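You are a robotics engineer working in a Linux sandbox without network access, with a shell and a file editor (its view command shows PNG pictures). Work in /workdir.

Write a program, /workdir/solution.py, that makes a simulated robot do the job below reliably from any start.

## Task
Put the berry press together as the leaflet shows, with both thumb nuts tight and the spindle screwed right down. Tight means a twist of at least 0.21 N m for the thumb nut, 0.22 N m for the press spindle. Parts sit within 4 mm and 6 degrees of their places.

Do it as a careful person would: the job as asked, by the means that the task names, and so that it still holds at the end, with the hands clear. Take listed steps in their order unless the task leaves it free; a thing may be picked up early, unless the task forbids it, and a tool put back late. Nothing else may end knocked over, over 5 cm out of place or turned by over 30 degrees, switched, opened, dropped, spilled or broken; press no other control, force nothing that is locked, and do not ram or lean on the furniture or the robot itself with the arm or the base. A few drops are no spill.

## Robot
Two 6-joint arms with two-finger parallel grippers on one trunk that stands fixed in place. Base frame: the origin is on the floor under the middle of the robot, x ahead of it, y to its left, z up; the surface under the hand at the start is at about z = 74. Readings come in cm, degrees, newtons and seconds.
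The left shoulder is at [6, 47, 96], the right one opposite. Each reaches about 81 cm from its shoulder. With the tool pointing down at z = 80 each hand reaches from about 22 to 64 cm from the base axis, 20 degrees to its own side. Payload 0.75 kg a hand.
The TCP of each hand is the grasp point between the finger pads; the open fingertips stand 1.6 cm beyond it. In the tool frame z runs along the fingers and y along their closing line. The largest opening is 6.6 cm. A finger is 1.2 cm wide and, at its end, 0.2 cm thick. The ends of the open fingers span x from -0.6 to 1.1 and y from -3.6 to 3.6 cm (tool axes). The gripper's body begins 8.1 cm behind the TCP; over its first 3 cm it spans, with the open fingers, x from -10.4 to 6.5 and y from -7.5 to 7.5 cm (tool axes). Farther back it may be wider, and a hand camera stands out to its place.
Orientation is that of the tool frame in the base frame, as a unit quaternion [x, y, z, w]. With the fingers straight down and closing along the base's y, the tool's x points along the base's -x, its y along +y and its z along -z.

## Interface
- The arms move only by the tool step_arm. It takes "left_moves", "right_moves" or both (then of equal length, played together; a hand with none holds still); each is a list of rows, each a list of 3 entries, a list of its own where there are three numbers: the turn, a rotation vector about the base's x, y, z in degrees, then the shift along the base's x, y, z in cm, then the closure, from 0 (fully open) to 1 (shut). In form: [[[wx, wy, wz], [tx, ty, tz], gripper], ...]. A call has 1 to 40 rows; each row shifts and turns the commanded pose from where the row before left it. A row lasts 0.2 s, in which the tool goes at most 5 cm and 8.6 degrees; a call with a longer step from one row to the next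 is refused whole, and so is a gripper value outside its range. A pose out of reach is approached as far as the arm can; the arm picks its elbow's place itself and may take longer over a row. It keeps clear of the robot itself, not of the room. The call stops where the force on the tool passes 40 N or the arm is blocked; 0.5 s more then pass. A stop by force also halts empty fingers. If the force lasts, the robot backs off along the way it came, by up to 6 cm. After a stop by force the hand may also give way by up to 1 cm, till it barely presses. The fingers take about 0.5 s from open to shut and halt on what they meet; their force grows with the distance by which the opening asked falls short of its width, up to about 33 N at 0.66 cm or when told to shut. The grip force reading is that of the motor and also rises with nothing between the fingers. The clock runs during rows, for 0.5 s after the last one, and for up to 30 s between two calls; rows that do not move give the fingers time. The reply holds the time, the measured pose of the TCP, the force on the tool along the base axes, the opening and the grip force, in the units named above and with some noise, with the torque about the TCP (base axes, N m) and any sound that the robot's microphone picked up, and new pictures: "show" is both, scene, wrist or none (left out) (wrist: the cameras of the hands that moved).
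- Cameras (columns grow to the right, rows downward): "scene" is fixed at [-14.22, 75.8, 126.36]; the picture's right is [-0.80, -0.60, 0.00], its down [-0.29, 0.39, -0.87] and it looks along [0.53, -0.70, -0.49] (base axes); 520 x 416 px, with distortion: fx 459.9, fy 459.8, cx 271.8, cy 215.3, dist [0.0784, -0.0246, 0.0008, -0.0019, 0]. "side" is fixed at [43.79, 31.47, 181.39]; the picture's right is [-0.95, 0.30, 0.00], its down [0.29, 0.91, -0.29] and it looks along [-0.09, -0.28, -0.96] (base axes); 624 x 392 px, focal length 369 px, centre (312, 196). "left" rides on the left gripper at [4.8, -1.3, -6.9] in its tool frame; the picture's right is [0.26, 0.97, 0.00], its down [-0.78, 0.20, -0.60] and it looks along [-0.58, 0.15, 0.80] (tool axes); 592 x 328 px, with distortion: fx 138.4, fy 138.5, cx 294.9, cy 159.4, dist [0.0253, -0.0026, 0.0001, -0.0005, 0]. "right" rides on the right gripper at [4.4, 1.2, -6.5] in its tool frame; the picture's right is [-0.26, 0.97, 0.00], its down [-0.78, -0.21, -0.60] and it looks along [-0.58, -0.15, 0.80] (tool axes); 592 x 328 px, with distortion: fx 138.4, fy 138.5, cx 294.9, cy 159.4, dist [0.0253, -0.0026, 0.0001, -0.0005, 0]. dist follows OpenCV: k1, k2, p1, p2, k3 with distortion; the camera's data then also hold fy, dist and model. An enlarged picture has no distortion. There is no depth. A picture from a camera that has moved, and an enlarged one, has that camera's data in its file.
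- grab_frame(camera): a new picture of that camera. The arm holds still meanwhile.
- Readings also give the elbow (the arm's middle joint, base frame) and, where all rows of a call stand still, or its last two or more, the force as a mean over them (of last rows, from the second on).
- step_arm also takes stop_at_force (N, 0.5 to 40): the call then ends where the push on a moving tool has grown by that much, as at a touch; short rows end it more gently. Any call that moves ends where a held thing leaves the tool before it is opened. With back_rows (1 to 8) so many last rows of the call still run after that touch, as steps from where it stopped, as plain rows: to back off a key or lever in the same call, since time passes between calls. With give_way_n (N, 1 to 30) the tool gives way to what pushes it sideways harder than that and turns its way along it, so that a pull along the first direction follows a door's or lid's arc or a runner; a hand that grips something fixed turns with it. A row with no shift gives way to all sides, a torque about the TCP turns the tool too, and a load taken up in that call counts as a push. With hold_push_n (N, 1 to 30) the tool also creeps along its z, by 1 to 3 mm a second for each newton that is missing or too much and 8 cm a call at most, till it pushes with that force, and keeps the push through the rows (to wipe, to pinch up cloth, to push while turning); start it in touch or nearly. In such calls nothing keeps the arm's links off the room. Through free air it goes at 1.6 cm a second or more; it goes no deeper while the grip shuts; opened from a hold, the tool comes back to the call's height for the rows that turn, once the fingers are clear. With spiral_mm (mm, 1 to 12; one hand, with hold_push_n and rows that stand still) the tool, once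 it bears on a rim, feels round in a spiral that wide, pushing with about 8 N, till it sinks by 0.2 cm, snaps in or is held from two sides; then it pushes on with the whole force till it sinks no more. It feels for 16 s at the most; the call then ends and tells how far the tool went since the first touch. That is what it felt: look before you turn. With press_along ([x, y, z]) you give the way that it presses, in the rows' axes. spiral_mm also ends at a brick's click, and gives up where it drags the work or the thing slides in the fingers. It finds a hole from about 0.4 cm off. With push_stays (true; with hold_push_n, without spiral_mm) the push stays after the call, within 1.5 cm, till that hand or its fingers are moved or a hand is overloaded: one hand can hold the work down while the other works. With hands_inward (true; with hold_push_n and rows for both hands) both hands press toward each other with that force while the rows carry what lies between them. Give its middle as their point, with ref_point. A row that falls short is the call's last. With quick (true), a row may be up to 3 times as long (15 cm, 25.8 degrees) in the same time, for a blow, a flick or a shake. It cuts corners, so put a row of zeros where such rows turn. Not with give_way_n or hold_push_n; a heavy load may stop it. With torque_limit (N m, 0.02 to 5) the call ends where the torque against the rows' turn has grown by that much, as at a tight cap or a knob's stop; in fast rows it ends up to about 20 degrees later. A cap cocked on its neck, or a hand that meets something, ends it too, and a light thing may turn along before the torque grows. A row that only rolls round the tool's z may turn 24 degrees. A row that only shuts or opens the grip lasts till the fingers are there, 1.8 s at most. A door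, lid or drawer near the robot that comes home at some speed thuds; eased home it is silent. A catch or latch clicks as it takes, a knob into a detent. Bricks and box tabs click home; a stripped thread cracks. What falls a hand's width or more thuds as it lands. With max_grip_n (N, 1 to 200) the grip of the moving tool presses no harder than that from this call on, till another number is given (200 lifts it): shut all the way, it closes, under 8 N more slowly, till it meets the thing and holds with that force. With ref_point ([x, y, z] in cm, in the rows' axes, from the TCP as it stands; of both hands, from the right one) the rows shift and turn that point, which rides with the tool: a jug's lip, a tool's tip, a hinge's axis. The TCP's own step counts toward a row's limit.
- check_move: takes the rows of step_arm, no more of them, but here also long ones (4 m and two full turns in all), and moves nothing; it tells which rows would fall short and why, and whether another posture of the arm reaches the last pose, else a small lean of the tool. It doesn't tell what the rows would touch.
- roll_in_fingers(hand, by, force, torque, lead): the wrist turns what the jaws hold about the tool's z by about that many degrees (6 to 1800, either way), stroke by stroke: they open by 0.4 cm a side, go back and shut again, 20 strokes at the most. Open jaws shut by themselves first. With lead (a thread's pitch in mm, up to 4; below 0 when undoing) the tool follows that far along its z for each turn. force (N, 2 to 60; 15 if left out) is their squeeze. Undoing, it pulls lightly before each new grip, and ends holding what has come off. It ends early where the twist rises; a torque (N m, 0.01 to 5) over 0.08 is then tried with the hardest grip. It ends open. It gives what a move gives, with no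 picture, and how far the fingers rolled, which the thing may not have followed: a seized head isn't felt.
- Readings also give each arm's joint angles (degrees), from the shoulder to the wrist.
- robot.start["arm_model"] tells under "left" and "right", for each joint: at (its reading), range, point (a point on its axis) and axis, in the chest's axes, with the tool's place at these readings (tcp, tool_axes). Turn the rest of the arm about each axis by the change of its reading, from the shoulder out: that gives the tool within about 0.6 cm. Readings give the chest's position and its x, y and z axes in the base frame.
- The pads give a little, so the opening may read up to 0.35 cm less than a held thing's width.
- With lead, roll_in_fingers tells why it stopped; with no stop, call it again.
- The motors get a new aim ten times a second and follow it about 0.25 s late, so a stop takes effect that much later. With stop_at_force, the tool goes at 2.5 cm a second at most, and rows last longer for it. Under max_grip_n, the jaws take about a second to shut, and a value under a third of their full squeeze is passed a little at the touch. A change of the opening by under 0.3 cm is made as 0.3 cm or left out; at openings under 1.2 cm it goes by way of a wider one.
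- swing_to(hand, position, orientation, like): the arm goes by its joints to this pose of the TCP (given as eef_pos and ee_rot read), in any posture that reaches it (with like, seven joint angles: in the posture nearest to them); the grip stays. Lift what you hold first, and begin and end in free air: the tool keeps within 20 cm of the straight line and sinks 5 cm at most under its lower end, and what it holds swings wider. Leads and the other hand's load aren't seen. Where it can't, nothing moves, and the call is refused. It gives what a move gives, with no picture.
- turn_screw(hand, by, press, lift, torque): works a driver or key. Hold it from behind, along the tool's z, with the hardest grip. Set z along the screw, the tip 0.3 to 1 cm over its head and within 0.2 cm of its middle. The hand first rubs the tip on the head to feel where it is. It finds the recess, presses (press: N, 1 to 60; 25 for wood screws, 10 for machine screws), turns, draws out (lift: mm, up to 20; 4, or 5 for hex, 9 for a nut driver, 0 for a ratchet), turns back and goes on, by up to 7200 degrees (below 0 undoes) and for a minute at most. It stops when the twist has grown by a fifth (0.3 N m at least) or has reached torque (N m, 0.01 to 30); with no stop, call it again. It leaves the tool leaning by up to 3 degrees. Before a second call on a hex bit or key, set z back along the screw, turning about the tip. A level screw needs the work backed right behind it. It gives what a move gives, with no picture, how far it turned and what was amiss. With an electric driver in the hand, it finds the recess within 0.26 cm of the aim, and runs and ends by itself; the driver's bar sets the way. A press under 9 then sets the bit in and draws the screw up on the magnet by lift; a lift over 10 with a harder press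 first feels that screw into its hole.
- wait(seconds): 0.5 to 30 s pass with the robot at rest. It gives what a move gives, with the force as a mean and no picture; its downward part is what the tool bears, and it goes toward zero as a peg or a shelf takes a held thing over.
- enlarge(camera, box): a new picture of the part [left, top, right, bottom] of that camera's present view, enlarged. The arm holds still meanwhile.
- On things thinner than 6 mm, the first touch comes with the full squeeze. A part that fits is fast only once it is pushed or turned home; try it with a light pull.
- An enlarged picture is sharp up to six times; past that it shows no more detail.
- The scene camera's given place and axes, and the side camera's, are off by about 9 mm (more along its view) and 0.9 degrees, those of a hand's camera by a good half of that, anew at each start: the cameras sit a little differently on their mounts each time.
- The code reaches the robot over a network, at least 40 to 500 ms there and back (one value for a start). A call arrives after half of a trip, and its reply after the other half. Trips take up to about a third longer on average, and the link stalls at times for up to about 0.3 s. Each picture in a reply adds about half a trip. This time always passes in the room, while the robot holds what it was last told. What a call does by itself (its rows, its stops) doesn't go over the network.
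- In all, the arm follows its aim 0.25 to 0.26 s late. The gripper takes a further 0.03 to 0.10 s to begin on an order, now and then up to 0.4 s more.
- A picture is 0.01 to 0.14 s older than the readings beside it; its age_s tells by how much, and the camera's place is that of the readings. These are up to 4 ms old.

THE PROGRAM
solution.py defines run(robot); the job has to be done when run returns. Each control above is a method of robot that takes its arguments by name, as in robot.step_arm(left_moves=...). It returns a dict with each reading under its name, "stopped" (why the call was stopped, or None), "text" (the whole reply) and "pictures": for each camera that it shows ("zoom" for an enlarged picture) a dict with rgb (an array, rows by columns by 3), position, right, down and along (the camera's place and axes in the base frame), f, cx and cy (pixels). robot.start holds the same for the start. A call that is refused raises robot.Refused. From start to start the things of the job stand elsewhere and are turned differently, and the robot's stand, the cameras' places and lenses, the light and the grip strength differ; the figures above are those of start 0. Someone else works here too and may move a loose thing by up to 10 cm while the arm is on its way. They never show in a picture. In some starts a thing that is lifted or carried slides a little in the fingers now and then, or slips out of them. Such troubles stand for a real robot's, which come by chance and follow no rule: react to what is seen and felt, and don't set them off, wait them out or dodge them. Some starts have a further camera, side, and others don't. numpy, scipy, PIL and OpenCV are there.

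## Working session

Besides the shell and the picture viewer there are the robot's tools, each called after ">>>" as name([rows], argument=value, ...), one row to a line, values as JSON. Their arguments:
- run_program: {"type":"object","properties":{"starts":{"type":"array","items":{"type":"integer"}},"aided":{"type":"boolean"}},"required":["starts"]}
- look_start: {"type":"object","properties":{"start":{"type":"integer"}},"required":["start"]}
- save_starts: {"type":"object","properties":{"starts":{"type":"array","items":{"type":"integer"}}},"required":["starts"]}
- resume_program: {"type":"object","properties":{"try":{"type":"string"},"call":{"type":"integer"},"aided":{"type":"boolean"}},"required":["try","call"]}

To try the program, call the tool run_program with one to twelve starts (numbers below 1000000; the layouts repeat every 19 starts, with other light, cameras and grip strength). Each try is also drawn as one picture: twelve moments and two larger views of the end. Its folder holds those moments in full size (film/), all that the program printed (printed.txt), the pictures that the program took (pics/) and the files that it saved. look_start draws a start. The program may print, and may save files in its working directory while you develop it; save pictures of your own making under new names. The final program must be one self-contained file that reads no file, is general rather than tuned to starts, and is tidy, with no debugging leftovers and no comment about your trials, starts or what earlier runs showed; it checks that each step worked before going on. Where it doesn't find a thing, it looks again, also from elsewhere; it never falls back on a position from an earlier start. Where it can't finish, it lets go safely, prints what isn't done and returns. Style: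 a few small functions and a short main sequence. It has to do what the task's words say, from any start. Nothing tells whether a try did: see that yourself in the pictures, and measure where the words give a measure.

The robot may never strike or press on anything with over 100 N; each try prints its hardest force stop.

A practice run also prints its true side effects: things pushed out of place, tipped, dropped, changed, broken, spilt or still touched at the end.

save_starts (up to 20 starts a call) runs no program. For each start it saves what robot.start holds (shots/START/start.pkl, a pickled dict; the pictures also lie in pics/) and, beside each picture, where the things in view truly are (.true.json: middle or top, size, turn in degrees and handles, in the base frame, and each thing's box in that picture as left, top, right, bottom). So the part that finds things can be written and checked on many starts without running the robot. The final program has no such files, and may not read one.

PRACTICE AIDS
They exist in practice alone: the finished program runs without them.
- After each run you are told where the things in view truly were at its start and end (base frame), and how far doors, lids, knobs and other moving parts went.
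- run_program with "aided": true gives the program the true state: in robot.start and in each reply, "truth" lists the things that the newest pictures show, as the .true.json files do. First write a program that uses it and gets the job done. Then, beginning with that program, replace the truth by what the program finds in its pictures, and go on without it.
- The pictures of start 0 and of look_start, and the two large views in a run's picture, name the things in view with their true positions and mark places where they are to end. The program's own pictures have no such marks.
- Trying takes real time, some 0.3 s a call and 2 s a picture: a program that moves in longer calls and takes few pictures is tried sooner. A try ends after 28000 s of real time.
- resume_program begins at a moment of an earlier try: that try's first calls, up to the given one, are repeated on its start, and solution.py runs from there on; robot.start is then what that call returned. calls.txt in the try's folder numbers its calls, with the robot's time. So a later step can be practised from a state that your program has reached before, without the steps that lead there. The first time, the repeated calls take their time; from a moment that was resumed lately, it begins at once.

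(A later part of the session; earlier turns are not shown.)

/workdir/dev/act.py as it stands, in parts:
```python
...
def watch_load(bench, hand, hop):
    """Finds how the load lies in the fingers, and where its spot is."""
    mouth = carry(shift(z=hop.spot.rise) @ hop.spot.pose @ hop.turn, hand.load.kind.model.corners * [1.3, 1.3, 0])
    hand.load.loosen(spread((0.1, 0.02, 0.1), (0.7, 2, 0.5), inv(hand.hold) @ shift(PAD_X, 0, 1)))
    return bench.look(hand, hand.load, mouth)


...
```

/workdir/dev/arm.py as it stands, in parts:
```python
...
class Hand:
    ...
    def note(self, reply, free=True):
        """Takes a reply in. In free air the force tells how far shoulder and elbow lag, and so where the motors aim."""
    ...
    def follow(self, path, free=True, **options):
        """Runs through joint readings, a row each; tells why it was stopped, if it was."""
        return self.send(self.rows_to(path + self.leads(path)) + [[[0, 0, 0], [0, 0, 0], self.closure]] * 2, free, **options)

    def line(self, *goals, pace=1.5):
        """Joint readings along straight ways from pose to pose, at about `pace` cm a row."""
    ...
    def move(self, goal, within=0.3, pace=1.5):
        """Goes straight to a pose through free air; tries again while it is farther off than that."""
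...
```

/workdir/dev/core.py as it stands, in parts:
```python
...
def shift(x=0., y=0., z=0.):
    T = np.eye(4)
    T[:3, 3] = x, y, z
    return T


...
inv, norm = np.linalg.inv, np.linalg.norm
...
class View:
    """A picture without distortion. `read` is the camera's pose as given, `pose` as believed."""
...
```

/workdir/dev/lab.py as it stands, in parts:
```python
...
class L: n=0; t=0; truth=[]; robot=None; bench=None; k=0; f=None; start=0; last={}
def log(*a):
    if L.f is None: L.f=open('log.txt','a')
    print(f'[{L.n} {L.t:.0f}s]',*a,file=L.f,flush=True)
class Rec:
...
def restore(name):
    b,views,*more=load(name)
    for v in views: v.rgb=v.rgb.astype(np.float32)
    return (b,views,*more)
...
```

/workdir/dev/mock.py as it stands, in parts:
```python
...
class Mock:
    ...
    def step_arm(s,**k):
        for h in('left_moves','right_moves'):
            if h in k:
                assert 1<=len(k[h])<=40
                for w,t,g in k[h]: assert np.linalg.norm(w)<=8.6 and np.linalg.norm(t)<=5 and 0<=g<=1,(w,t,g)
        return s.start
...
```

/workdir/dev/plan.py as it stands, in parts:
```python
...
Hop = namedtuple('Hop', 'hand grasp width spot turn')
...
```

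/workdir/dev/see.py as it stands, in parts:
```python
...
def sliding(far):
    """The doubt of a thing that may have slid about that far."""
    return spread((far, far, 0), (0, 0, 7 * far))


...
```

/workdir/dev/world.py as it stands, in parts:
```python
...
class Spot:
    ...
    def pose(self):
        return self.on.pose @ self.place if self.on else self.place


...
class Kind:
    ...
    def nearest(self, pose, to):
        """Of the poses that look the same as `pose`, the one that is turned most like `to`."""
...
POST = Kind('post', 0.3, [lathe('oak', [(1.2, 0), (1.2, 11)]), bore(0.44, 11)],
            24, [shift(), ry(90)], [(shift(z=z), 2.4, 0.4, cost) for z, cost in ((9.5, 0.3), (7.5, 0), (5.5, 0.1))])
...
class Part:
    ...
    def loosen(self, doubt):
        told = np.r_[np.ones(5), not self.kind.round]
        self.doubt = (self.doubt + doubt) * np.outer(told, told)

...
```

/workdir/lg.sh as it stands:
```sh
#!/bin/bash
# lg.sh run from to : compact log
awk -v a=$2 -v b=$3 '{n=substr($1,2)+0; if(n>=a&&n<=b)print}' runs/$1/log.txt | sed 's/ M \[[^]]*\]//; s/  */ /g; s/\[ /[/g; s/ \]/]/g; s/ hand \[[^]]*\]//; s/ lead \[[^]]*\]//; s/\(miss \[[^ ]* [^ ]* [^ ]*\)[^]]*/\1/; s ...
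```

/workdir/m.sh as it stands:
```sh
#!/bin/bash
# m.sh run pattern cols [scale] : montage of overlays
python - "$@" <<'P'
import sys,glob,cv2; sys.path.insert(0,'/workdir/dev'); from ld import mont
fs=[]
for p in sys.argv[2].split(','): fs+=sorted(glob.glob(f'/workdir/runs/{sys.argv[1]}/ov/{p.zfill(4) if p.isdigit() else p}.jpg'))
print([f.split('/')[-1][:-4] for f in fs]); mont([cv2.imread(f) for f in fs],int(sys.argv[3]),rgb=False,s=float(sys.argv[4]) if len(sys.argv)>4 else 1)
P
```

```bash
cd /workdir; ./lg.sh 016_start3 0 400 | head -120
```

```text
[7] look l b.57 q.00 base [.05 -.03 -.07]
[7] bearings q.57 [-.27 -.29 .2 -.29 -1.43 .15 -.64 .47 -.12 -.04 -.14 -1.2 .26 -.65 -.32]
[14] look r b.53 q.00 base [.05 -. -.01]
[14] bearings q.53 [.25 -.19 -.19 1.42 .67 -1.4 -.01 .05 .08 .17 -.04 .66 -.09 .18 -.06]
[15] f 13 miss [-.2 .03 .28] F [7.3 .4 4.5]
[16] f 3 miss [-.01 .04 -.1] F [-7.8 8.6 -3.4]
[17] look l b.57 q.00 base [.04 -.02 -.06]
[18] identify hoop q.64 [-4.49 -2.54 .79] lean 0 true-est [-.01 .04 .01] tilt 0 yaw -9.0
[19] identify beam q.74 [-17.21 18.16 1.12] lean 5 true-est [-.09 .04 -.12] tilt 0 yaw 81.0
[20] f 16 miss [-.05 .01 .25] F [8. . 4.9]
[21] f 12 miss [.06 -.27 -.04] F [-5.9 -5.2 -1.1]
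[22] look r b.67 q.00 base [.03 -.01 -.07]
[23] identify ram q.86 [-7.63 -32.25 4.77] lean 0 true-est [.03 .05 -.07] tilt 0 yaw 7.0
[24] identify spindle q.49 [1.22 -28.62 1.23] lean 91 true-est [-.02 -.08 -.13] tilt 90 yaw -113.0
[25] identify nut q.87 [-16.42 -13.71 1.04] lean 1 true-est [.02 .01 -.24] tilt 0 yaw 96.0
[26] f 6 miss [-.11 .14 .27] F [7.2 3.6 1.4]
[27] look r b.70 q.00 base [.01 -. -.06]
[28] identify nut q.85 [-17.68 -32.47 1.01] lean 1 true-est [-.02 .07 -.21] tilt 0 yaw -139.0
[28] CHECKPOINT
[28] PLAN post [7.6 2.02 5.5] right 2.4 tilt 45>45 to [. -8.6 1.95] [25. 48. 74. 41. 8. -123.]
[29] f 28 miss [.21 -.12 -1.3] F [-11.6 -16.6 -.4]
[31] look r b.48 q.76 post [-.07 -.22 .13 -. -.07 -.] at [7.52 19.8 5.63] lean .1 true-est [-.02 .2 -.13] tilt 0 yaw -9.0 base [.01 -. -.06]
[33] f 1 miss [-.25 .02 -.1] F [14.8 19.5 -2.7]
[34] f 1 miss [-.24 .07 -.14] F [14.4 2.1 -2.2]
[35] f 1 miss [-. .06 -.18] F [-1.3 -13.8 .5]
[37] look r b.51 q.76 post [-.02 .02 .01 .01 -.07 .] at [7.49 19.82 5.64] lean .1 true-est [.01 .18 -.14] tilt 0 yaw -9.0 base [.01 -. -.06]
[38] f 5 miss [-.06 -.17 -.2] F [1. 1.7 3.4]
[40] f 3 miss [.03 .11 .23] F [2.5 3.3 -6.2] foot [7.52 19.99 2.37]
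[41] f 21 miss [.26 .13 .87] F [.7 .5 2.8] foot [-.08 -8.39 22.28]
[43] look r b.64 q.93 post [.11 .2 .02 .53 .77 -.21] at [.29 -8.29 27.79] lean 3.0 true-est [-.09 -.01 -.09] tilt 3 yaw -21.0 base [-. .01 -.07]
[44] f 4 miss [.02 -.12 .18] F [13.4 6.1 1.2] foot [.01 -8.67 17.78]
[46] look r b.65 q.91 post [-.11 .06 .09 .04 .08 .05] at [-.09 -8.63 23.36] lean .3 true-est [-.11 .03 -.16] tilt 0 yaw -21.0 base [-. .01 -.02]
[47] f 6 miss [-.09 .1 .5] F [6.2 1.4 12.3] foot [-.1 -8.38 16.45]
[48] f 2 miss [-.12 .12 .56] F [7.1 2.2 13.7] foot [-.28 -8.12 16.41]
[50] look r b.65 q.90 post [.16 -.31 .1 -2.63 -1.76 -.03] at [-.25 -8.31 22.] lean 1.9 true-est [-.15 .11 -.1] tilt 2 yaw -23.0 base [.02 -. .21]
[51] f 4 miss [.1 -.02 .] F [2.1 1.4 -5.2] foot [.04 -8.47 18.01]
[52] f 1 miss [.06 .06 -.09] F [-1.2 -4.2 -2.9] foot [.15 -8.52 17.51]
[54] look r b.65 q.89 post [-.05 .08 .09 -.24 -.24 -.01] at [.05 -8.43 23.1] lean .5 true-est [-.15 .13 -.1] tilt 1 yaw -22.0 base [.01 -.01 .13]
[55] f 5 miss [.02 -.14 .53] F [3.2 -. 1.8] foot [-.06 -8.7 16.48]
[56] f 2 miss [-.06 .07 .57] F [7.4 1.9 13.4] foot [-.23 -8.48 16.46]
[58] look r b.64 q.90 post [.1 -.05 .05 -1.1 -1.21 -.08] at [-.13 -8.56 22.01] lean .3 true-est [-.17 .06 -.11] tilt 0 yaw -24.0 base [.01 . -.02]
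[59] f 4 miss [.08 -.07 -.02] F [1.6 1.1 -5.2] foot [.01 -8.61 17.98]
[60] f 1 miss [-. -.01 -.08] F [-1.1 -4.6 -2.6] foot [. -8.59 17.52]
[62] look r b.63 q.88 post [-.05 .09 .08 -.08 -.12 .06] at [-.05 -8.51 23.1] lean .1 true-est [-.15 .11 -.1] tilt 0 yaw -23.0 base [.01 .01 -.02]
[63] f 5 miss [-.07 -.1 .51] F [2.2 -.7 1.4] foot [-.14 -8.53 16.46]
[64] f 2 miss [-.09 .12 .56] F [6.9 1.8 12.8] foot [-.32 -8.3 16.42]
[66] look r b.60 q.87 post [.14 -.17 .08 -1.73 -1.6 -.04] at [-.25 -8.42 22.] lean .9 true-est [-.15 .12 -.1] tilt 1 yaw -24.0 base [.01 -.01 .15]
[67] f 4 miss [-. -.03 .] F [1.9 1. -5.4] foot [-.14 -8.53 18.]
[68] f 1 miss [-. -.06 -.02] F [-1.2 -3.8 -2.6] foot [.06 -8.64 17.58]
[70] look r b.61 q.88 post [-.08 .09 .08 -.14 -.14 .01] at [-.06 -8.55 23.16] lean .3 true-est [-.04 .05 -.06] tilt 0 yaw -23.0 base [.01 . .08]
[71] f 5 miss [-.06 -.11 .49] F [4.7 .3 11.6] foot [-.15 -8.65 16.44]
[72] f 2 miss [-. -. .58] F [5.1 1.2 11.8] foot [-.22 -8.56 16.43]
[74] look r b.61 q.86 post [-.01 .04 .07 -.4 -.54 .05] at [-.19 -8.56 22.01] lean .6 true-est [-.11 .06 -.11] tilt 1 yaw -23.0 base [.01 .01 .02]
[75] f 4 miss [.04 -.11 -.05] F [1.2 .8 -5.] foot [-.18 -8.63 17.95]
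[76] f 1 miss [-.01 -.02 .] F [-9.4 -3.9 -2.1] foot [-.02 -8.6 17.6]
[78] look r b.59 q.86 post [-.05 .12 .09 .1 -.08 .09] at [-.06 -8.5 23.19] lean .2 true-est [-.14 -. -.09] tilt 0 yaw -23.0 base [. .01 .01]
[79] f 5 miss [-.14 -.1 .47] F [3.9 -.5 1.5] foot [-.34 -8.85 16.42]
[80] f 2 miss [-.02 .03 .58] F [2.4 .4 1.4] foot [-.4 -8.74 16.41]
[82] look r b.59 q.87 post [-. .02 .09 -.48 -.87 .03] at [-.41 -8.74 22.] lean .2 true-est [-.09 .04 -.1] tilt 0 yaw -23.0 base [-. -. .13]
[83] f 4 miss [.02 -.1 -.04] F [.8 .5 -5.3] foot [-.33 -8.83 17.96]
[84] f 1 miss [-.1 -.09 -.02] F [-9.1 -3.7 -1.4] foot [-.1 -8.69 17.58]
[86] look r b.62 q.88 post [-.09 .14 .06 .11 -.07 .06] at [-.18 -8.57 23.14] lean .1 true-est [-.12 .07 -.14] tilt 0 yaw -23.0 base [. . .03]
[87] f 5 miss [-. -.07 .45] F [5.5 .4 11.5] foot [-.03 -8.65 16.4]
[88] f 2 miss [-.01 -.01 .59] F [5.4 .5 11.8] foot [-.06 -8.61 16.39]
[90] look r b.62 q.85 post [-.05 .08 .1 -.28 -.41 .03] at [-.1 -8.55 21.99] lean .2 true-est [-.1 .05 -.09] tilt 0 yaw -24.0 base [-.01 .02 -.13]
[91] f 4 miss [.04 -.02 -.07] F [1.6 .8 -5.4] foot [-.05 -8.55 17.92]
[92] f 1 miss [-.03 .01 -.02] F [-4.2 -1.9 .2] foot [-.09 -8.6 17.58]
[94] look r b.61 q.90 post [-.05 .1 .08 -.09 -.08 -.02] at [-.13 -8.48 23.16] lean .3 true-est [-.07 -.02 -.06] tilt 0 yaw -23.0 base [-.01 .02 -.13]
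[95] f 5 miss [-.05 -.05 .46] F [4.8 .3 11.2] foot [-.26 -8.56 16.42]
[96] f 2 miss [-.12 .12 .53] F [7.9 1.8 12.9] foot [-.47 -8.36 16.35]
[98] look r b.59 q.86 post [.1 -.04 .13 -.91 -1.15 .08] at [-.4 -8.4 21.98] lean .3 true-est [-.1 -. -.08] tilt 0 yaw -24.0 base [-.02 .02 -.]
[99] f 4 miss [.05 -.05 -.08] F [1.1 1. -5.6] foot [-.29 -8.44 17.9]
[100] f 1 miss [-.06 .14 -.06] F [-1.6 -3.7 -2.1] foot [-.09 -8.46 17.54]
[102] look r b.62 q.85 post [-.09 .12 .09 .13 -.05 -.01] at [-.18 -8.34 23.13] lean .0 true-est [-.02 .04 -.13] tilt 0 yaw -23.0 base [-.02 . -.14]
[103] f 5 miss [-.09 -.12 .45] F [6.9 1.6 1.6] foot [-.19 -8.76 16.4]
[104] f 2 miss [-.02 -.01 .58] F [5.5 .5 11.6] foot [-.28 -8.68 16.39]
[106] look r b.61 q.87 post [.01 .03 .09 -.42 -.55 -.02] at [-.22 -8.69 21.98] lean .6 true-est [-.08 .09 -.08] tilt 1 yaw -24.0 base [-.05 -. -.37]
[107] f 4 miss [.03 -.09 -.02] F [2. .9 -5.3] foot [-.19 -8.75 17.96]
[107] LOWERED False
```

```bash
cd /workdir; ./lg.sh 016_start16 0 400 | tail -50; ls runs/016_start16
```

```text
[49] f 5 miss [.01 .07 -.08] F [.7 -.8 3.4] foot [.04 -8.57 15.87]
[50] f 2 miss [.02 . -.03] F [.9 -.4 3.3] foot [.04 -8.59 15.27]
[52] look r b.67 q.93 post [.05 .02 .07 -.39 -.09 .13] at [.07 -8.5 2.83] lean .8 true-est [-.07 .1 -.03] tilt 1 yaw 2.0 base [-.01 -.01 -.14]
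[53] f 5 miss [-.06 .03 -.03] F [.8 -.5 3.1] foot [.03 -8.53 13.3]
[54] f 5 miss [-.03 -.04 .09] F [1.2 -1.2 4.4] foot [.07 -8.6 11.39]
[55] f 5 miss [-.05 -.13 .05] F [1.6 -1.1 4.] foot [.08 -8.69 9.45]
[56] f 5 miss [-.07 -.18 .02] F [2.3 -1.2 3.5] foot [.08 -8.74 7.47]
[57] f 5 miss [-.03 -.16 .15] F [.9 -1.7 3.3] foot [.14 -8.7 5.62]
[58] f 5 miss [.07 -.18 .33] F [-1.9 -3.7 5.1] foot [.28 -8.76 3.95]
[59] f 5 miss [.05 -.14 .29] F [-.8 -3.2 4.2] foot [.28 -8.73 2.24]
[60] f 2 miss [.01 -.15 .22] F [-4.8 -3.6 4.1] foot [.19 -8.74 1.97]
[61] f 2 miss [.04 -.15 .49] F [-7. -5.6 8.1] foot [.2 -8.71 1.96]
[61] LOWERED True
[63] f 8 miss [.04 -.01 .12] F [1.6 .7 -5.6]
[66] look r b.72 q.90 post [.06 .04 .13 .04 .1 -.] at [.04 -8.58 7.58] lean .1 true-est [-.04 .08 -.08] tilt 0 yaw 4.0 base [.04 -.04 .13]
[66] CHECKPOINT
[66] PLAN post [7.56 28.05 5.5] left 2.4 tilt 30>30 to [.02 8.56 1.95] [-52. 6. 51. -6. 38. 12.]
[67] f 16 miss [-.04 .14 .22] F [6.4 -.1 1.6]
[68] f 21 miss [-.17 .29 -.64] F [-12.8 6.1 -.2]
[70] look l b.59 q.96 post [-.04 -.04 .04 -.13 .11 .] at [7.53 28.02 5.54] lean .2 true-est [-.03 -.02 -.04] tilt 0 yaw -9.0 base [.03 -.04 .15]
[72] f 1 miss [-.14 -.27 .21] F [2.1 -1. 3.2]
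[73] f 1 miss [-.06 -.18 .06] F [-.6 .1 2.9]
[75] look l b.65 q.92 post [. -. -. -.01 .02 -.] at [7.53 28.02 5.54] lean .2 true-est [-.03 -.02 -.04] tilt 0 yaw -9.0 base [.02 -.06 .21]
[76] f 10 miss [-.22 .02 -.1] F [.2 -. 3.]
[78] f 3 miss [-.01 -.1 .1] F [.1 -.7 -6.2] foot [7.48 27.88 2.14]
[79] f 11 miss [.3 -.12 2.01] F [-1.2 13.4 -5.6] foot [.45 8.47 23.42]
[81] look l b.70 q.78 post [.16 .14 .5 -1.97 -2.79 .04] at [.21 8.77 29.4] lean 4.5 true-est [.09 -.17 -.1] tilt 2 yaw -39.0 base [.04 -.05 .16]
[82] f 5 miss [-.22 .21 -.37] F [-.2 -.2 .4] foot [-.19 8.76 17.23]
[83] f 1 miss [.01 .07 -.09] F [-13.5 15.9 -5.4] foot [.03 8.63 17.51]
[85] look l b.72 q.75 post [.06 .06 -.07 -.42 -.56 -.01] at [.03 8.71 22.94] lean .7 true-est [.07 -.21 -.14] tilt 3 yaw -39.0 base [.05 -.05 .08]
[86] f 5 miss [.05 -.02 .32] F [16. -2.1 3.3] foot [.06 8.5 16.26]
[87] f 2 miss [.02 .02 .23] F [16.1 -2.7 2.5] foot [.12 8.5 15.89]
[88] f 2 miss [-.03 -.04 .14] F [1.7 -2. 3.8] foot [.03 8.44 15.44]
[89] f 2 miss [-.03 .01 .35] F [6. -7.5 1.1] foot [.01 8.49 15.29]
[91] look l b.71 q.76 post [-.02 .13 .02 .11 .19 .12] at [.05 8.66 2.82] lean .7 true-est [.15 -.26 -.12] tilt 3 yaw -39.0 base [.04 -.04 -.02]
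[92] f 5 miss [.08 -. .35] F [12.9 -16.3 2.] foot [.08 8.57 13.66]
[93] f 5 miss [.01 .01 .24] F [3.2 -4.3 6.] foot [.02 8.61 11.91]
[94] f 5 miss [-.03 .06 .21] F [3. -3.9 4.7] foot [-.01 8.64 1.11]
[95] f 5 miss [-.09 .13 .3] F [2.6 -3.6 4.4] foot [-.05 8.69 8.41]
[96] f 5 miss [-.09 .13 .26] F [-1.8 2.1 3.6] foot [-.04 8.72 6.68]
[97] f 5 miss [-.1 .05 .74] F [-1.5 1.2 5.1] foot [-.04 8.62 5.42]
[98] f 5 miss [-.06 .06 .72] F [-.6 .6 5.3] foot [. 8.61 4.14]
[99] f 5 miss [-.09 .06 .68] F [.5 -.9 4.5] foot [-.01 8.59 2.82]
[100] f 3 miss [-.13 .15 .52] F [-7.4 8.8 3.] foot [-.06 8.69 2.26]
[101] f 2 miss [-.13 .15 .47] F [-6. 6.9 1.6] foot [-.07 8.7 2.21]
[101] LOWERED True
[103] f 10 miss [-.02 .17 .31] F [.1 -.4 -5.7]
[106] look l b.63 q.92 post [-.04 .05 .15 -.11 -.07 -.] at [-.01 8.63 7.6] lean .1 true-est [-.09 -.03 -.1] tilt 0 yaw -38.0 base [.04 -.04 -.06]
[106] CHECKPOINT
[106] PLAN beam [-13.33 23.32 1.] NONE
calls.txt
ck106.pkl
ck28.pkl
ck66.pkl
film
film.png
log.txt
ov
pics
printed.txt
solution.py
st
```

```bash
cd /workdir; sed -i 's|s/0\\\./\./g;|s/\\([[ bq-]\\)0\\./\\1./g;|' lg.sh; cat lg.sh; ./lg.sh 016_start3 43 46; ./m.sh 016_start3 '46,50' 1; cat dev/offl2.py dev/offl.py
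```

```text
#!/bin/bash
# lg.sh run from to : compact log
awk -v a=$2 -v b=$3 '{n=substr($1,2)+0; if(n>=a&&n<=b)print}' runs/$1/log.txt | sed 's/ M \[[^]]*\]//; s/  */ /g; s/\[ /[/g; s/ \]/]/g; s/ hand \[[^]]*\]//; s/ lead \[[^]]*\]//; s/\(miss \[[^ ]* [^ ]* [^ ]*\)[^]]*/\1/; s/ [0-9]*s\]/]/; s/0\./\./g; s/follow/f/' | grep -v ' open ' | cut -c1-200
[43] look r b.64 q.93 post [.11 .2 .02 .53 .77 -.21] at [.29 -8.29 27.79] lean 3.0 true-est [-.09 -.01 -.09] tilt 3 yaw -21.0 base [-. .01 -.07]
[44] f 4 miss [.02 -.12 .18] F [13.4 6.1 1.2] foot [.01 -8.67 17.78]
[46] look r b.65 q.91 post [-.11 .06 .09 .04 .08 .05] at [-.09 -8.63 23.36] lean .3 true-est [-.11 .03 -.16] tilt 0 yaw -21.0 base [-. .01 -.02]
['0046', '0050']
from offl import *
class Fake:
    def __init__(s,n): s.start=pickle.load(open(f'/workdir/shots/{n}/start.pkl','rb'))
def parts_of(s):
    out=[Part(BASE,shift(),0)]
    for t in truth(s):
        k=KIND[t['name']]; c=np.array(t['centre'])-[*B[s],75.2]; R=rz(t['yaw']+(90 if k in(HOOP,BEAM) else 0))
        if k is SPINDLE and t['tilt']: R=R@rx(t['tilt'])
        elif t['tilt']: R=(rx(t['tilt']*-np.sign(c[1])) if abs(c[1])>38 else ry(-t['tilt']))@R
        out.append(Part(k,shift(*c)@R@shift(*-k.model.middle),0))
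    return out
def cloud_of(parts,skip,base):
    pl=carry(base,grid([18],np.arange(-60,60,1.),[77.5,83.5]))
    return np.vstack([STANDS.cloud,pl]+[carry(p.pose,p.kind.model.cloud) for p in parts if p is not skip])
if __name__=='__main__':
 for s in map(int,sys.argv[1:]):
    t0=time.time(); base=shift(-B[s][0],-B[s][1],-75.2); hands=[Hand(Fake(s),h,base) for h in('left','right')]; parts=parts_of(s); line=f'{s} {B[s]}'
    for kind,(seats,rise) in SEATS.items():
        seats=[Spot(T,rise,on=parts[0]) for T in seats]
        line+=f'\n  {kind.name}:'
        if kind is STAVE: seats.sort(key=lambda t:-min(norm(t.pose[:3,3]-carry(base,h.shoulder)) for h in hands))
        for seat in seats:
            part=min((p for p in parts if p.kind is kind and not p.seat),key=lambda p:norm(p.middle-seat.pose[:3,3]))
            for n in range(4):
                hop=plan(hands,part,seat,cloud_of(parts,part,base))
                if hop is None: line+=f' NONE{seat.pose[:2,3].round()}'; break
                a,b=part.pose@hop.grasp,(hop.spot.pose@hop.turn)@hop.grasp
                line+=f" {hop.hand.side[0].upper()}{hop.width:.1f}/{180-lean(a):.0f}>{180-lean(b):.0f}e{hop.hand.joints_for(b)[2]:.0f}"
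                part.pose=(hop.spot.pose@hop.turn)
                if hop.spot is seat: break
            part.seat=seat; part.pose=seat.pose; line+=' |'
    print(line.replace('\n ',' '),f'{time.time()-t0:.0f}s',flush=True)
import pickle,json,glob,time,sys
from plan import *
np.set_printoptions(precision=1,suppress=True,linewidth=200)
B={0:(45,7),7:(45,7),10:(45,7),1:(45,2),11:(45,2),2:(50,-8),3:(40,-8),15:(40,-8),4:(40,2),5:(40,2),8:(40,2),6:(55,-3),9:(45,-13),16:(45,-13),12:(45,-3),13:(45,-3),14:(55,2),17:(55,2),18:(45,-8)}
KIND={'oak stave':STAVE,'basket hoop':HOOP,'press ram':RAM,'hollow post':POST,'press beam':BEAM,'thumb nut':NUT,'press spindle':SPINDLE}
def truth(s):
    T={}
    for f in glob.glob(f'/workdir/shots/{s}/pics/*.true.json'):
        for t in json.load(open(f))['things']: T[tuple(t['centre'])]=t
    return list(T.values())
if __name__=='__main__':
  for s in range(19):
    print(s,B[s],'; '.join(f"{t['name'].split()[1]} {np.array(t['centre'])-[*B[s],75.2]} y{t['yaw']:.0f} t{t['tilt']}" for t in truth(s) if KIND[t['name']] not in(STAVE,POST)))
```

View /tmp/a.png

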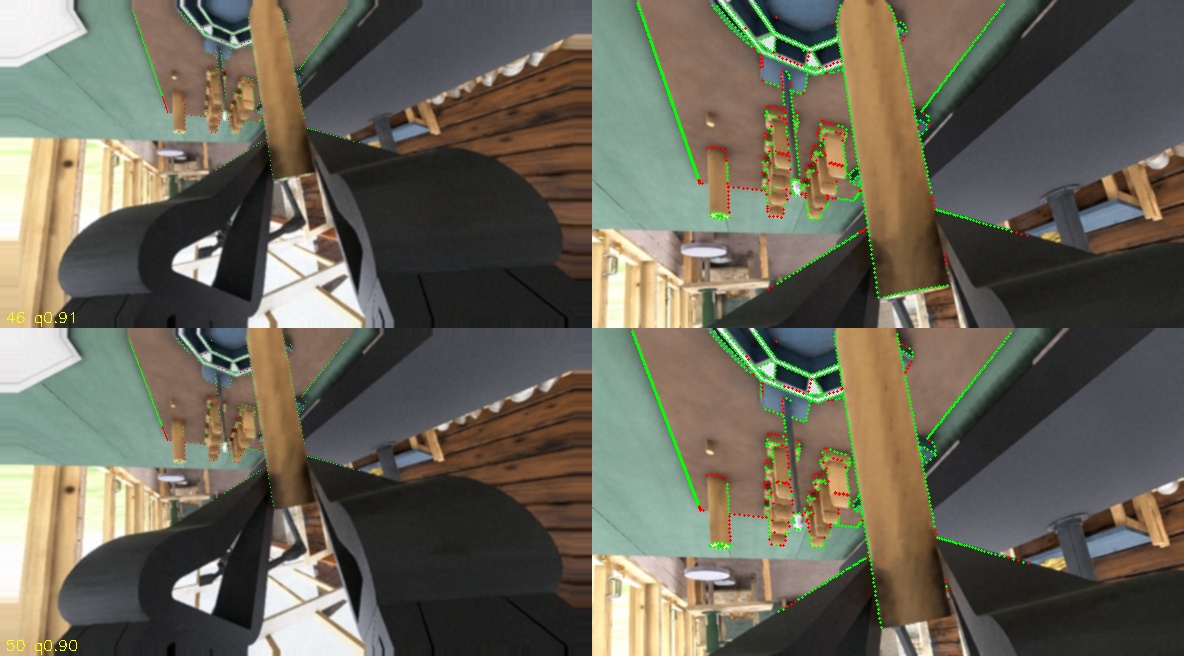

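View /workdir/runs/016_start3/film.png

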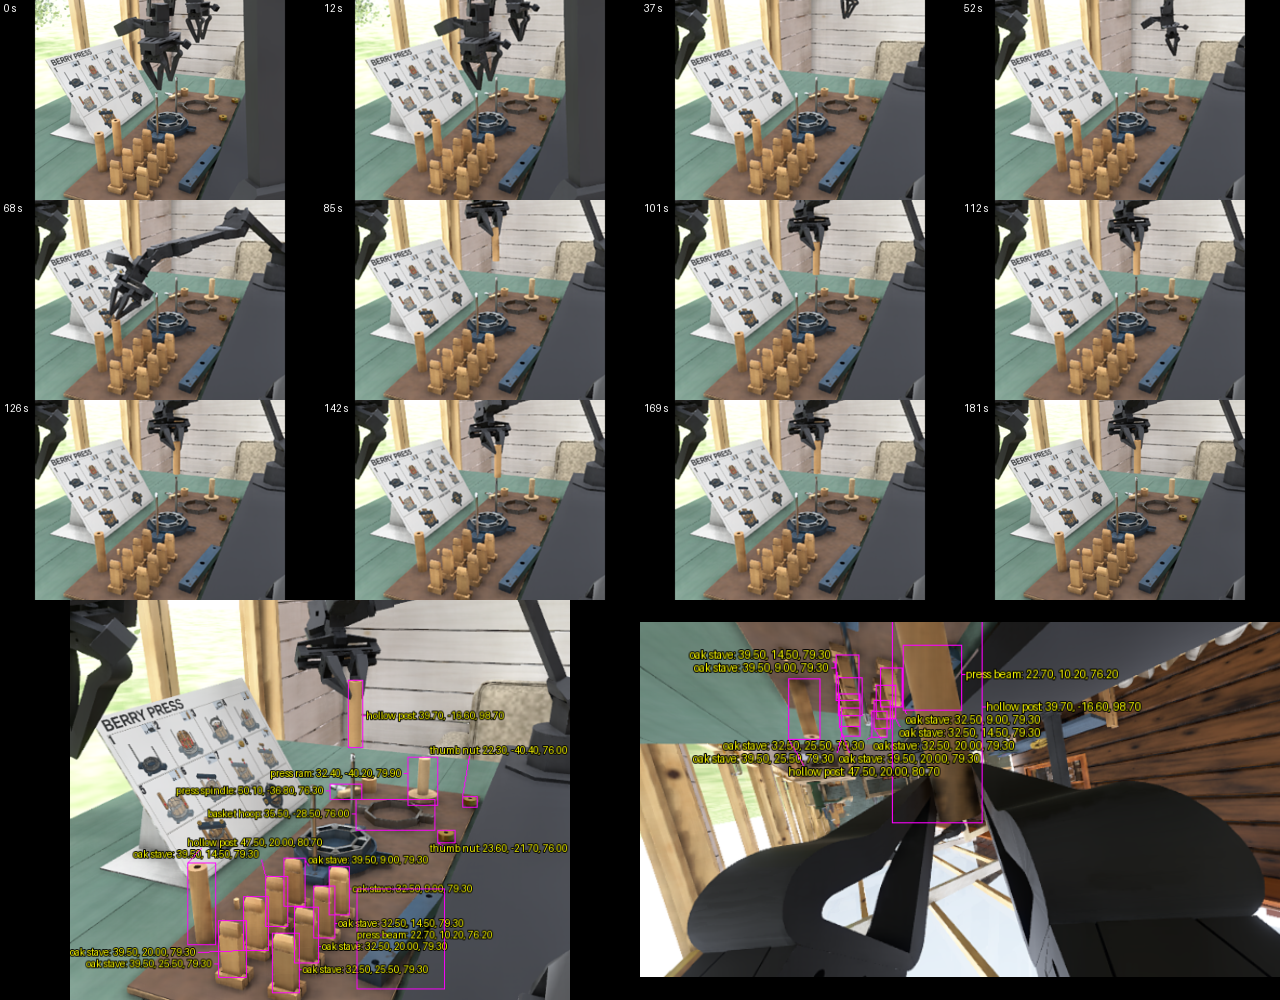

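```bash
cd /workdir; python - <<'E'
s=open('lg.sh').read()
s=s.replace(r's/0\./\./g;', r's/\([^0-9]\)0\./\1./g;')
open('lg.sh','w').write(s)
E
./lg.sh 016_start16 52 52
cat > dev/e5.py <<'E'
@guarded
def run(robot):
    Rec(robot); L.n=46
    bench,views,i=restore('/workdir/runs/016_start3/st/0046.pkl'); hand=bench.hands[1]; part=hand.load; hand.lens=View(robot.grab_frame(camera='right')['pictures']['right'])
    spot=bench.seats[POST][1]; turn=inv(spot.pose)@POST.nearest(spot.pose,part.pose); hop=Hop(hand,inv(hand.hold),2.4,spot,turn)
    def tool(height, aside=(0, 0)):
        return shift(*aside, spot.rise + height) @ spot.pose @ hop.turn @ inv(hand.hold)
    for aside,n,mm in (((0,0),4,4),((0,0),4,4),((-.1,.1),4,4),((.3,-.3),2,4),((.3,.3),4,6)):
        hand.move(tool(1.2)); watch_load(bench,hand,hop)
        hand.follow(hand.line(tool(0.6,aside),tool(0,aside),pace=.4),free=False)
        t=L.t
        r=L.robot.step_arm(right_moves=[[[0,0,0],[0,0,0],hand.closure]]*3,hold_push_n=n,spiral_mm=mm,press_along=[0,0,-1])
        hand.drift=10; hand.note(r); log('SPIRAL',L.t-t,r['stopped'],[l for l in r['text'].split('\n') if not l.startswith(('left_','right_','chest','t:'))],'foot',part.pose[:3,3],hand.force)
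        bench.base.loosen(sliding(.2)); watch_load(bench,hand,hop)
        hand.follow(hand.line(shift(z=17.6-part.pose[2,3])@hand.pose,pace=.8))
E
./build.sh core.py world.py arm.py plan.py see.py act.py lab.py e5.py && python solution.py
```

```text
[52] look r b.67 q.93 post [.05 .02 .07 -.39 -.09 .13] at [.07 -8.5 20.83] lean .8 true-est [-.07 .1 -.03] tilt 1 yaw 2.0 base [-.01 -.01 -.14]
```

>>> resume_program(try="016_start3", call=46, aided=true)

```text
start 3: the program ran to its end; ended at 94 s after 4 calls; force stops 0; side effects: press post1 is still touched; picture: runs/017_start3/film.png
truly, at the start (base frame, cm): oak stave middle [32.5, 9.0, 79.3], turned -90.0 degrees; oak stave middle [32.5, 14.5, 79.3], turned -90.0 degrees; oak stave middle [32.5, 20.0, 79.3], turned -90.0 degrees; oak stave middle [32.5, 25.5, 79.3], turned -90.0 degrees; oak stave middle [39.5, 9.0, 79.3], turned -90.0 degrees; oak stave middle [39.5, 14.5, 79.3], turned -90.0 degrees; oak stave middle [39.5, 20.0, 79.3], turned -90.0 degrees; oak stave middle [39.5, 25.5, 79.3], turned -90.0 degrees; basket hoop middle [35.5, -28.5, 76.0], turned -90.0 degrees; press ram middle [32.4, -40.2, 79.9], turned 7.0 degrees; press beam middle [22.7, 10.2, 76.2], turned 81.0 degrees; hollow post middle [47.5, 12.0, 80.7], turned -90.0 degrees; hollow post middle [47.5, 20.0, 80.7], turned -90.0 degrees; thumb nut middle [23.6, -21.7, 76.0], turned 96.0 degrees; thumb nut middle [22.3, -40.4, 76.0], turned -139.0 degrees; press spindle middle [50.2, -36.7, 76.3], turned -113.0 degrees
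truly, at the end (base frame, cm): oak stave middle [32.5, 9.0, 79.3], turned -90.0 degrees; oak stave middle [32.5, 14.5, 79.3], turned -90.0 degrees; oak stave middle [32.5, 20.0, 79.3], turned -90.0 degrees; oak stave middle [32.5, 25.5, 79.3], turned -90.0 degrees; oak stave middle [39.5, 9.0, 79.3], turned -90.0 degrees; oak stave middle [39.5, 14.5, 79.3], turned -90.0 degrees; oak stave middle [39.5, 20.0, 79.3], turned -90.0 degrees; oak stave middle [39.5, 25.5, 79.3], turned -90.0 degrees; basket hoop middle [35.5, -28.5, 76.0], turned -90.0 degrees; press ram middle [32.4, -40.2, 79.9], turned 7.0 degrees; press beam middle [22.7, 10.2, 76.2], turned 81.0 degrees; hollow post middle [39.9, -16.3, 98.3], turned -21.0 degrees; hollow post middle [47.5, 20.0, 80.7], turned -90.0 degrees; thumb nut middle [23.6, -21.7, 76.0], turned 96.0 degrees; thumb nut middle [22.3, -40.4, 76.0], turned -139.0 degrees; press spindle middle [50.2, -36.7, 76.3], turned -113.0 degrees
CRASH ns=slim(h.lens); h.lens.rgb=None; h.lens.valid=None
                                 ~~~~^^^^^^^^
  File "solution.py", line 1348, in slim
    w=copy.copy(v); w.maps={}; w.rgb=np.clip(v.rgb+.5,0,255).astype(np.uint8); return w
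                                             ~~~~~^~~
TypeError: unsupported operand type(s) for +: 'NoneType' and 'float'
```

```bash
cd /workdir; sed -i "s/hand.lens=View(robot.grab_frame(camera='right')\['pictures'\]\['right'\])/hand.lens=bench.hands[0].lens=View(robot.grab_frame(camera='right')['pictures']['right'])/" dev/e5.py; ./build.sh core.py world.py arm.py plan.py see.py act.py lab.py e5.py && python solution.py
```

```text
(no output)
```

>>> resume_program(try="016_start3", call=46, aided=true)

```text
start 3: the program ran to its end; ended at 205 s after 43 calls; force stops 0; side effects: press post1 is still touched; picture: runs/018_start3/film.png
truly, at the start (base frame, cm): oak stave middle [32.5, 9.0, 79.3], turned -90.0 degrees; oak stave middle [32.5, 14.5, 79.3], turned -90.0 degrees; oak stave middle [32.5, 20.0, 79.3], turned -90.0 degrees; oak stave middle [32.5, 25.5, 79.3], turned -90.0 degrees; oak stave middle [39.5, 9.0, 79.3], turned -90.0 degrees; oak stave middle [39.5, 14.5, 79.3], turned -90.0 degrees; oak stave middle [39.5, 20.0, 79.3], turned -90.0 degrees; oak stave middle [39.5, 25.5, 79.3], turned -90.0 degrees; basket hoop middle [35.5, -28.5, 76.0], turned -90.0 degrees; press ram middle [32.4, -40.2, 79.9], turned 7.0 degrees; press beam middle [22.7, 10.2, 76.2], turned 81.0 degrees; hollow post middle [47.5, 12.0, 80.7], turned -90.0 degrees; hollow post middle [47.5, 20.0, 80.7], turned -90.0 degrees; thumb nut middle [23.6, -21.7, 76.0], turned 96.0 degrees; thumb nut middle [22.3, -40.4, 76.0], turned -139.0 degrees; press spindle middle [50.2, -36.7, 76.3], turned -113.0 degrees
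truly, at the end (base frame, cm): oak stave middle [32.5, 9.0, 79.3], turned -90.0 degrees; oak stave middle [32.5, 14.5, 79.3], turned -90.0 degrees; oak stave middle [32.5, 20.0, 79.3], turned -90.0 degrees; oak stave middle [32.5, 25.5, 79.3], turned -90.0 degrees; oak stave middle [39.5, 9.0, 79.3], turned -90.0 degrees; oak stave middle [39.5, 14.5, 79.3], turned -90.0 degrees; oak stave middle [39.5, 20.0, 79.3], turned -90.0 degrees; oak stave middle [39.5, 25.5, 79.3], turned -90.0 degrees; basket hoop middle [35.5, -28.5, 76.0], turned -90.0 degrees; press ram middle [32.4, -40.2, 79.9], turned 7.0 degrees; press beam middle [22.7, 10.2, 76.2], turned 81.0 degrees; hollow post middle [41.1, -16.8, 98.9], turned -21.0 degrees; hollow post middle [47.5, 20.0, 80.7], turned -90.0 degrees; thumb nut middle [23.6, -21.7, 76.0], turned 96.0 degrees; thumb nut middle [22.3, -40.4, 76.0], turned -139.0 degrees; press spindle middle [50.1, -36.8, 76.3], turned -113.0 degrees
```

```bash
cd /workdir; grep -A0 SPIRAL runs/018_start3/log.txt | cut -c1-600; ./lg.sh 018_start3 0 200 | grep -v SPIRAL | head -50
```

```text
[51 108s] SPIRAL 11.5 stopped in row 3 (right hand): it sank and bears again, or is held from two sides; the commanded pose is now the measured one ["right joints allow a turn about the tool's z of: [280.0, -60.0]", 'the right tool went since the first touch: [0.45, -1.15, -1.46]', 'stopped in row 3 (right hand): it sank and bears again, or is held from two sides; the commanded pose is now the measured one'] foot [ 0.38 -9.14 15.03] [-0.13  0.23  7.05]
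--
[60 134s] SPIRAL 13.499999999999986 None ["right joints allow a turn about the tool's z of: [290.0, -60.0]", 'the right tool went since the first touch: [0.19, 0.06, -5.5]'] foot [ 0.24 -8.72  9.59] [ 0.02 -1.08  5.18]
--
[68 156s] SPIRAL 11.300000000000011 stopped in row 3 (right hand): it sank and bears again, or is held from two sides; the commanded pose is now the measured one ["right joints allow a turn about the tool's z of: [290.0, -60.0]", 'the right tool went since the first touch: [0.26, -1.0, -2.05]', 'stopped in row 3 (right hand): it sank and bears again, or is held from two sides; the commanded pose is now the measured one'] foot [ 0.07 -8.84 14.44] [1.35 0.83 6.89]
--
[77 176s] SPIRAL 7.800000000000011 stopped in row 3 (right hand): it sank and bears again, or is held from two sides; the commanded pose is now the measured one ["right joints allow a turn about the tool's z of: [280.0, -60.0]", 'the right tool went since the first touch: [-0.07, 0.35, -1.41]', 'stopped in row 3 (right hand): it sank and bears again, or is held from two sides; the commanded pose is now the measured one'] foot [ 0.22 -8.67 15.08] [ 0.3  -0.7   4.65]
--
[85 201s] SPIRAL 14.900000000000006 None ["right joints allow a turn about the tool's z of: [280.0, -60.0]", 'the right tool went since the first touch: [0.89, -0.69, -0.1]'] foot [ 1.22 -8.73 16.37] [-0.82 -0.34  7.77]
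[47] f 1 miss [.06 .07 .09] F [-4.3 -2.6 .] foot [.15 -8.49 17.69]
[49] look r b.66 q.91 post [-.09 .1 .07 .04 -.01 -.05] at [. -8.41 23.26] lean .6 true-est [-.1 .11 -.16] tilt 1 yaw -21.0 base [. .01 .04]
[50] f 4 miss [-.02 .08 .04] F [1.7 1. 4.8] foot [.02 -8.48 16.44]
[51] STOPPED stopped in row 3 (right hand): it sank and bears again, or is held from two sides; the commanded pose is now the measured one
[53] look r b.64 q.90 post [-.38 .53 .15 2.6 1.93 .07] at [.22 -9.16 20.65] lean 6.2 true-est [-.12 .06 -.15] tilt 6 yaw -23.0 base [.02 .02 .08]
[54] f 4 miss [.36 .11 1.35] F [1.1 1.1 -5.5] foot [.76 -8.27 18.96]
[55] f 2 miss [.05 .01 .52] F [-9.6 -5.4 -2.6] foot [.19 -8.48 18.12]
[56] f 1 miss [.04 -.03 .2] F [.3 -.1 2.1] foot [.11 -8.58 17.8]
[58] look r b.69 q.88 post [-.19 .04 .03 -.4 .84 .07] at [-.03 -8.51 23.34] lean .6 true-est [-.07 .01 -.14] tilt 1 yaw -23.0 base [.01 .02 .11]
[59] f 5 miss [.04 -.1 .11] F [5.7 2.5 2.4] foot [.11 -8.68 16.51]
[62] look r b.67 q.86 post [-.11 .04 .04 -.48 -.03 .03] at [.12 -8.6 15.13] lean .9 true-est [-.12 .1 -.13] tilt 1 yaw -23.0 base [.05 .03 .15]
[63] f 10 miss [.4 .29 -.04] F [1.3 .7 -5.4] foot [.81 -8.25 17.56]
[64] f 1 miss [-.09 .04 -.33] F [8.9 4.8 -.6] foot [-.05 -8.53 17.27]
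[66] look r b.67 q.89 post [-.1 .16 .04 .2 .46 -.1] at [-.08 -8.38 22.81] lean .7 true-est [-.12 -.02 -.11] tilt 0 yaw -23.0 base [.04 .03 .19]
[67] f 3 miss [-.04 -.02 .06] F [2.8 -.1 4.2] foot [-.08 -8.46 16.46]
[68] STOPPED stopped in row 3 (right hand): it sank and bears again, or is held from two sides; the commanded pose is now the measured one
[70] look r b.66 q.90 post [-.01 .28 .14 1.06 -.49 -.01] at [.06 -9.05 20.06] lean 5.2 true-est [-.16 .05 -.16] tilt 5 yaw -23.0 base [.03 .01 .15]
[71] f 4 miss [.36 .12 1.17] F [1.5 1.2 -4.9] foot [.75 -8.25 18.79]
[72] f 2 miss [.14 .09 .44] F [-10.4 -4.9 -3.5] foot [.3 -8.38 18.04]
[73] f 1 miss [-.06 -.03 .09] F [1.1 .8 2.5] foot [-.02 -8.57 17.69]
[75] look r b.67 q.87 post [-.23 -.05 .01 -.83 .9 .05] at [-.15 -8.57 23.2] lean 1.1 true-est [-.15 .07 -.1] tilt 1 yaw -23.0 base [.03 .01 .18]
[76] f 5 miss [-.05 -.07 .1] F [1.4 .6 3.6] foot [.29 -8.98 16.5]
[77] STOPPED stopped in row 3 (right hand): it sank and bears again, or is held from two sides; the commanded pose is now the measured one
[79] look r b.69 q.91 post [-.07 .14 .06 .14 -.2 .07] at [.16 -8.51 20.63] lean .1 true-est [-.16 .01 -.13] tilt 1 yaw -23.0 base [.04 .02 .12]
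[80] f 4 miss [.31 .11 .83] F [1.6 .9 -5.6] foot [.72 -8.32 18.43]
[81] f 1 miss [-.03 -.05 .16] F [1.6 .9 2.4] foot [.05 -8.65 17.76]
[83] look r b.66 q.90 post [-.07 .12 .02 .07 .01 -.02] at [-.04 -8.52 23.28] lean .1 true-est [-.16 .02 -.08] tilt 1 yaw -23.0 base [.03 .02 .16]
[84] f 5 miss [-.02 -.04 .16] F [1.5 .3 3.3] foot [.33 -8.26 16.56]
[87] look r b.69 q.88 post [-.93 .97 .28 5.74 5.5 .08] at [.82 -8.47 22.08] lean 9.3 true-est [-.12 .07 -.08] tilt 9 yaw -20.0 base [.03 .03 .17]
[88] f 2 miss [.36 -.43 .73] F [1.1 1.2 -5.1] foot [.97 -8.24 18.3]
```

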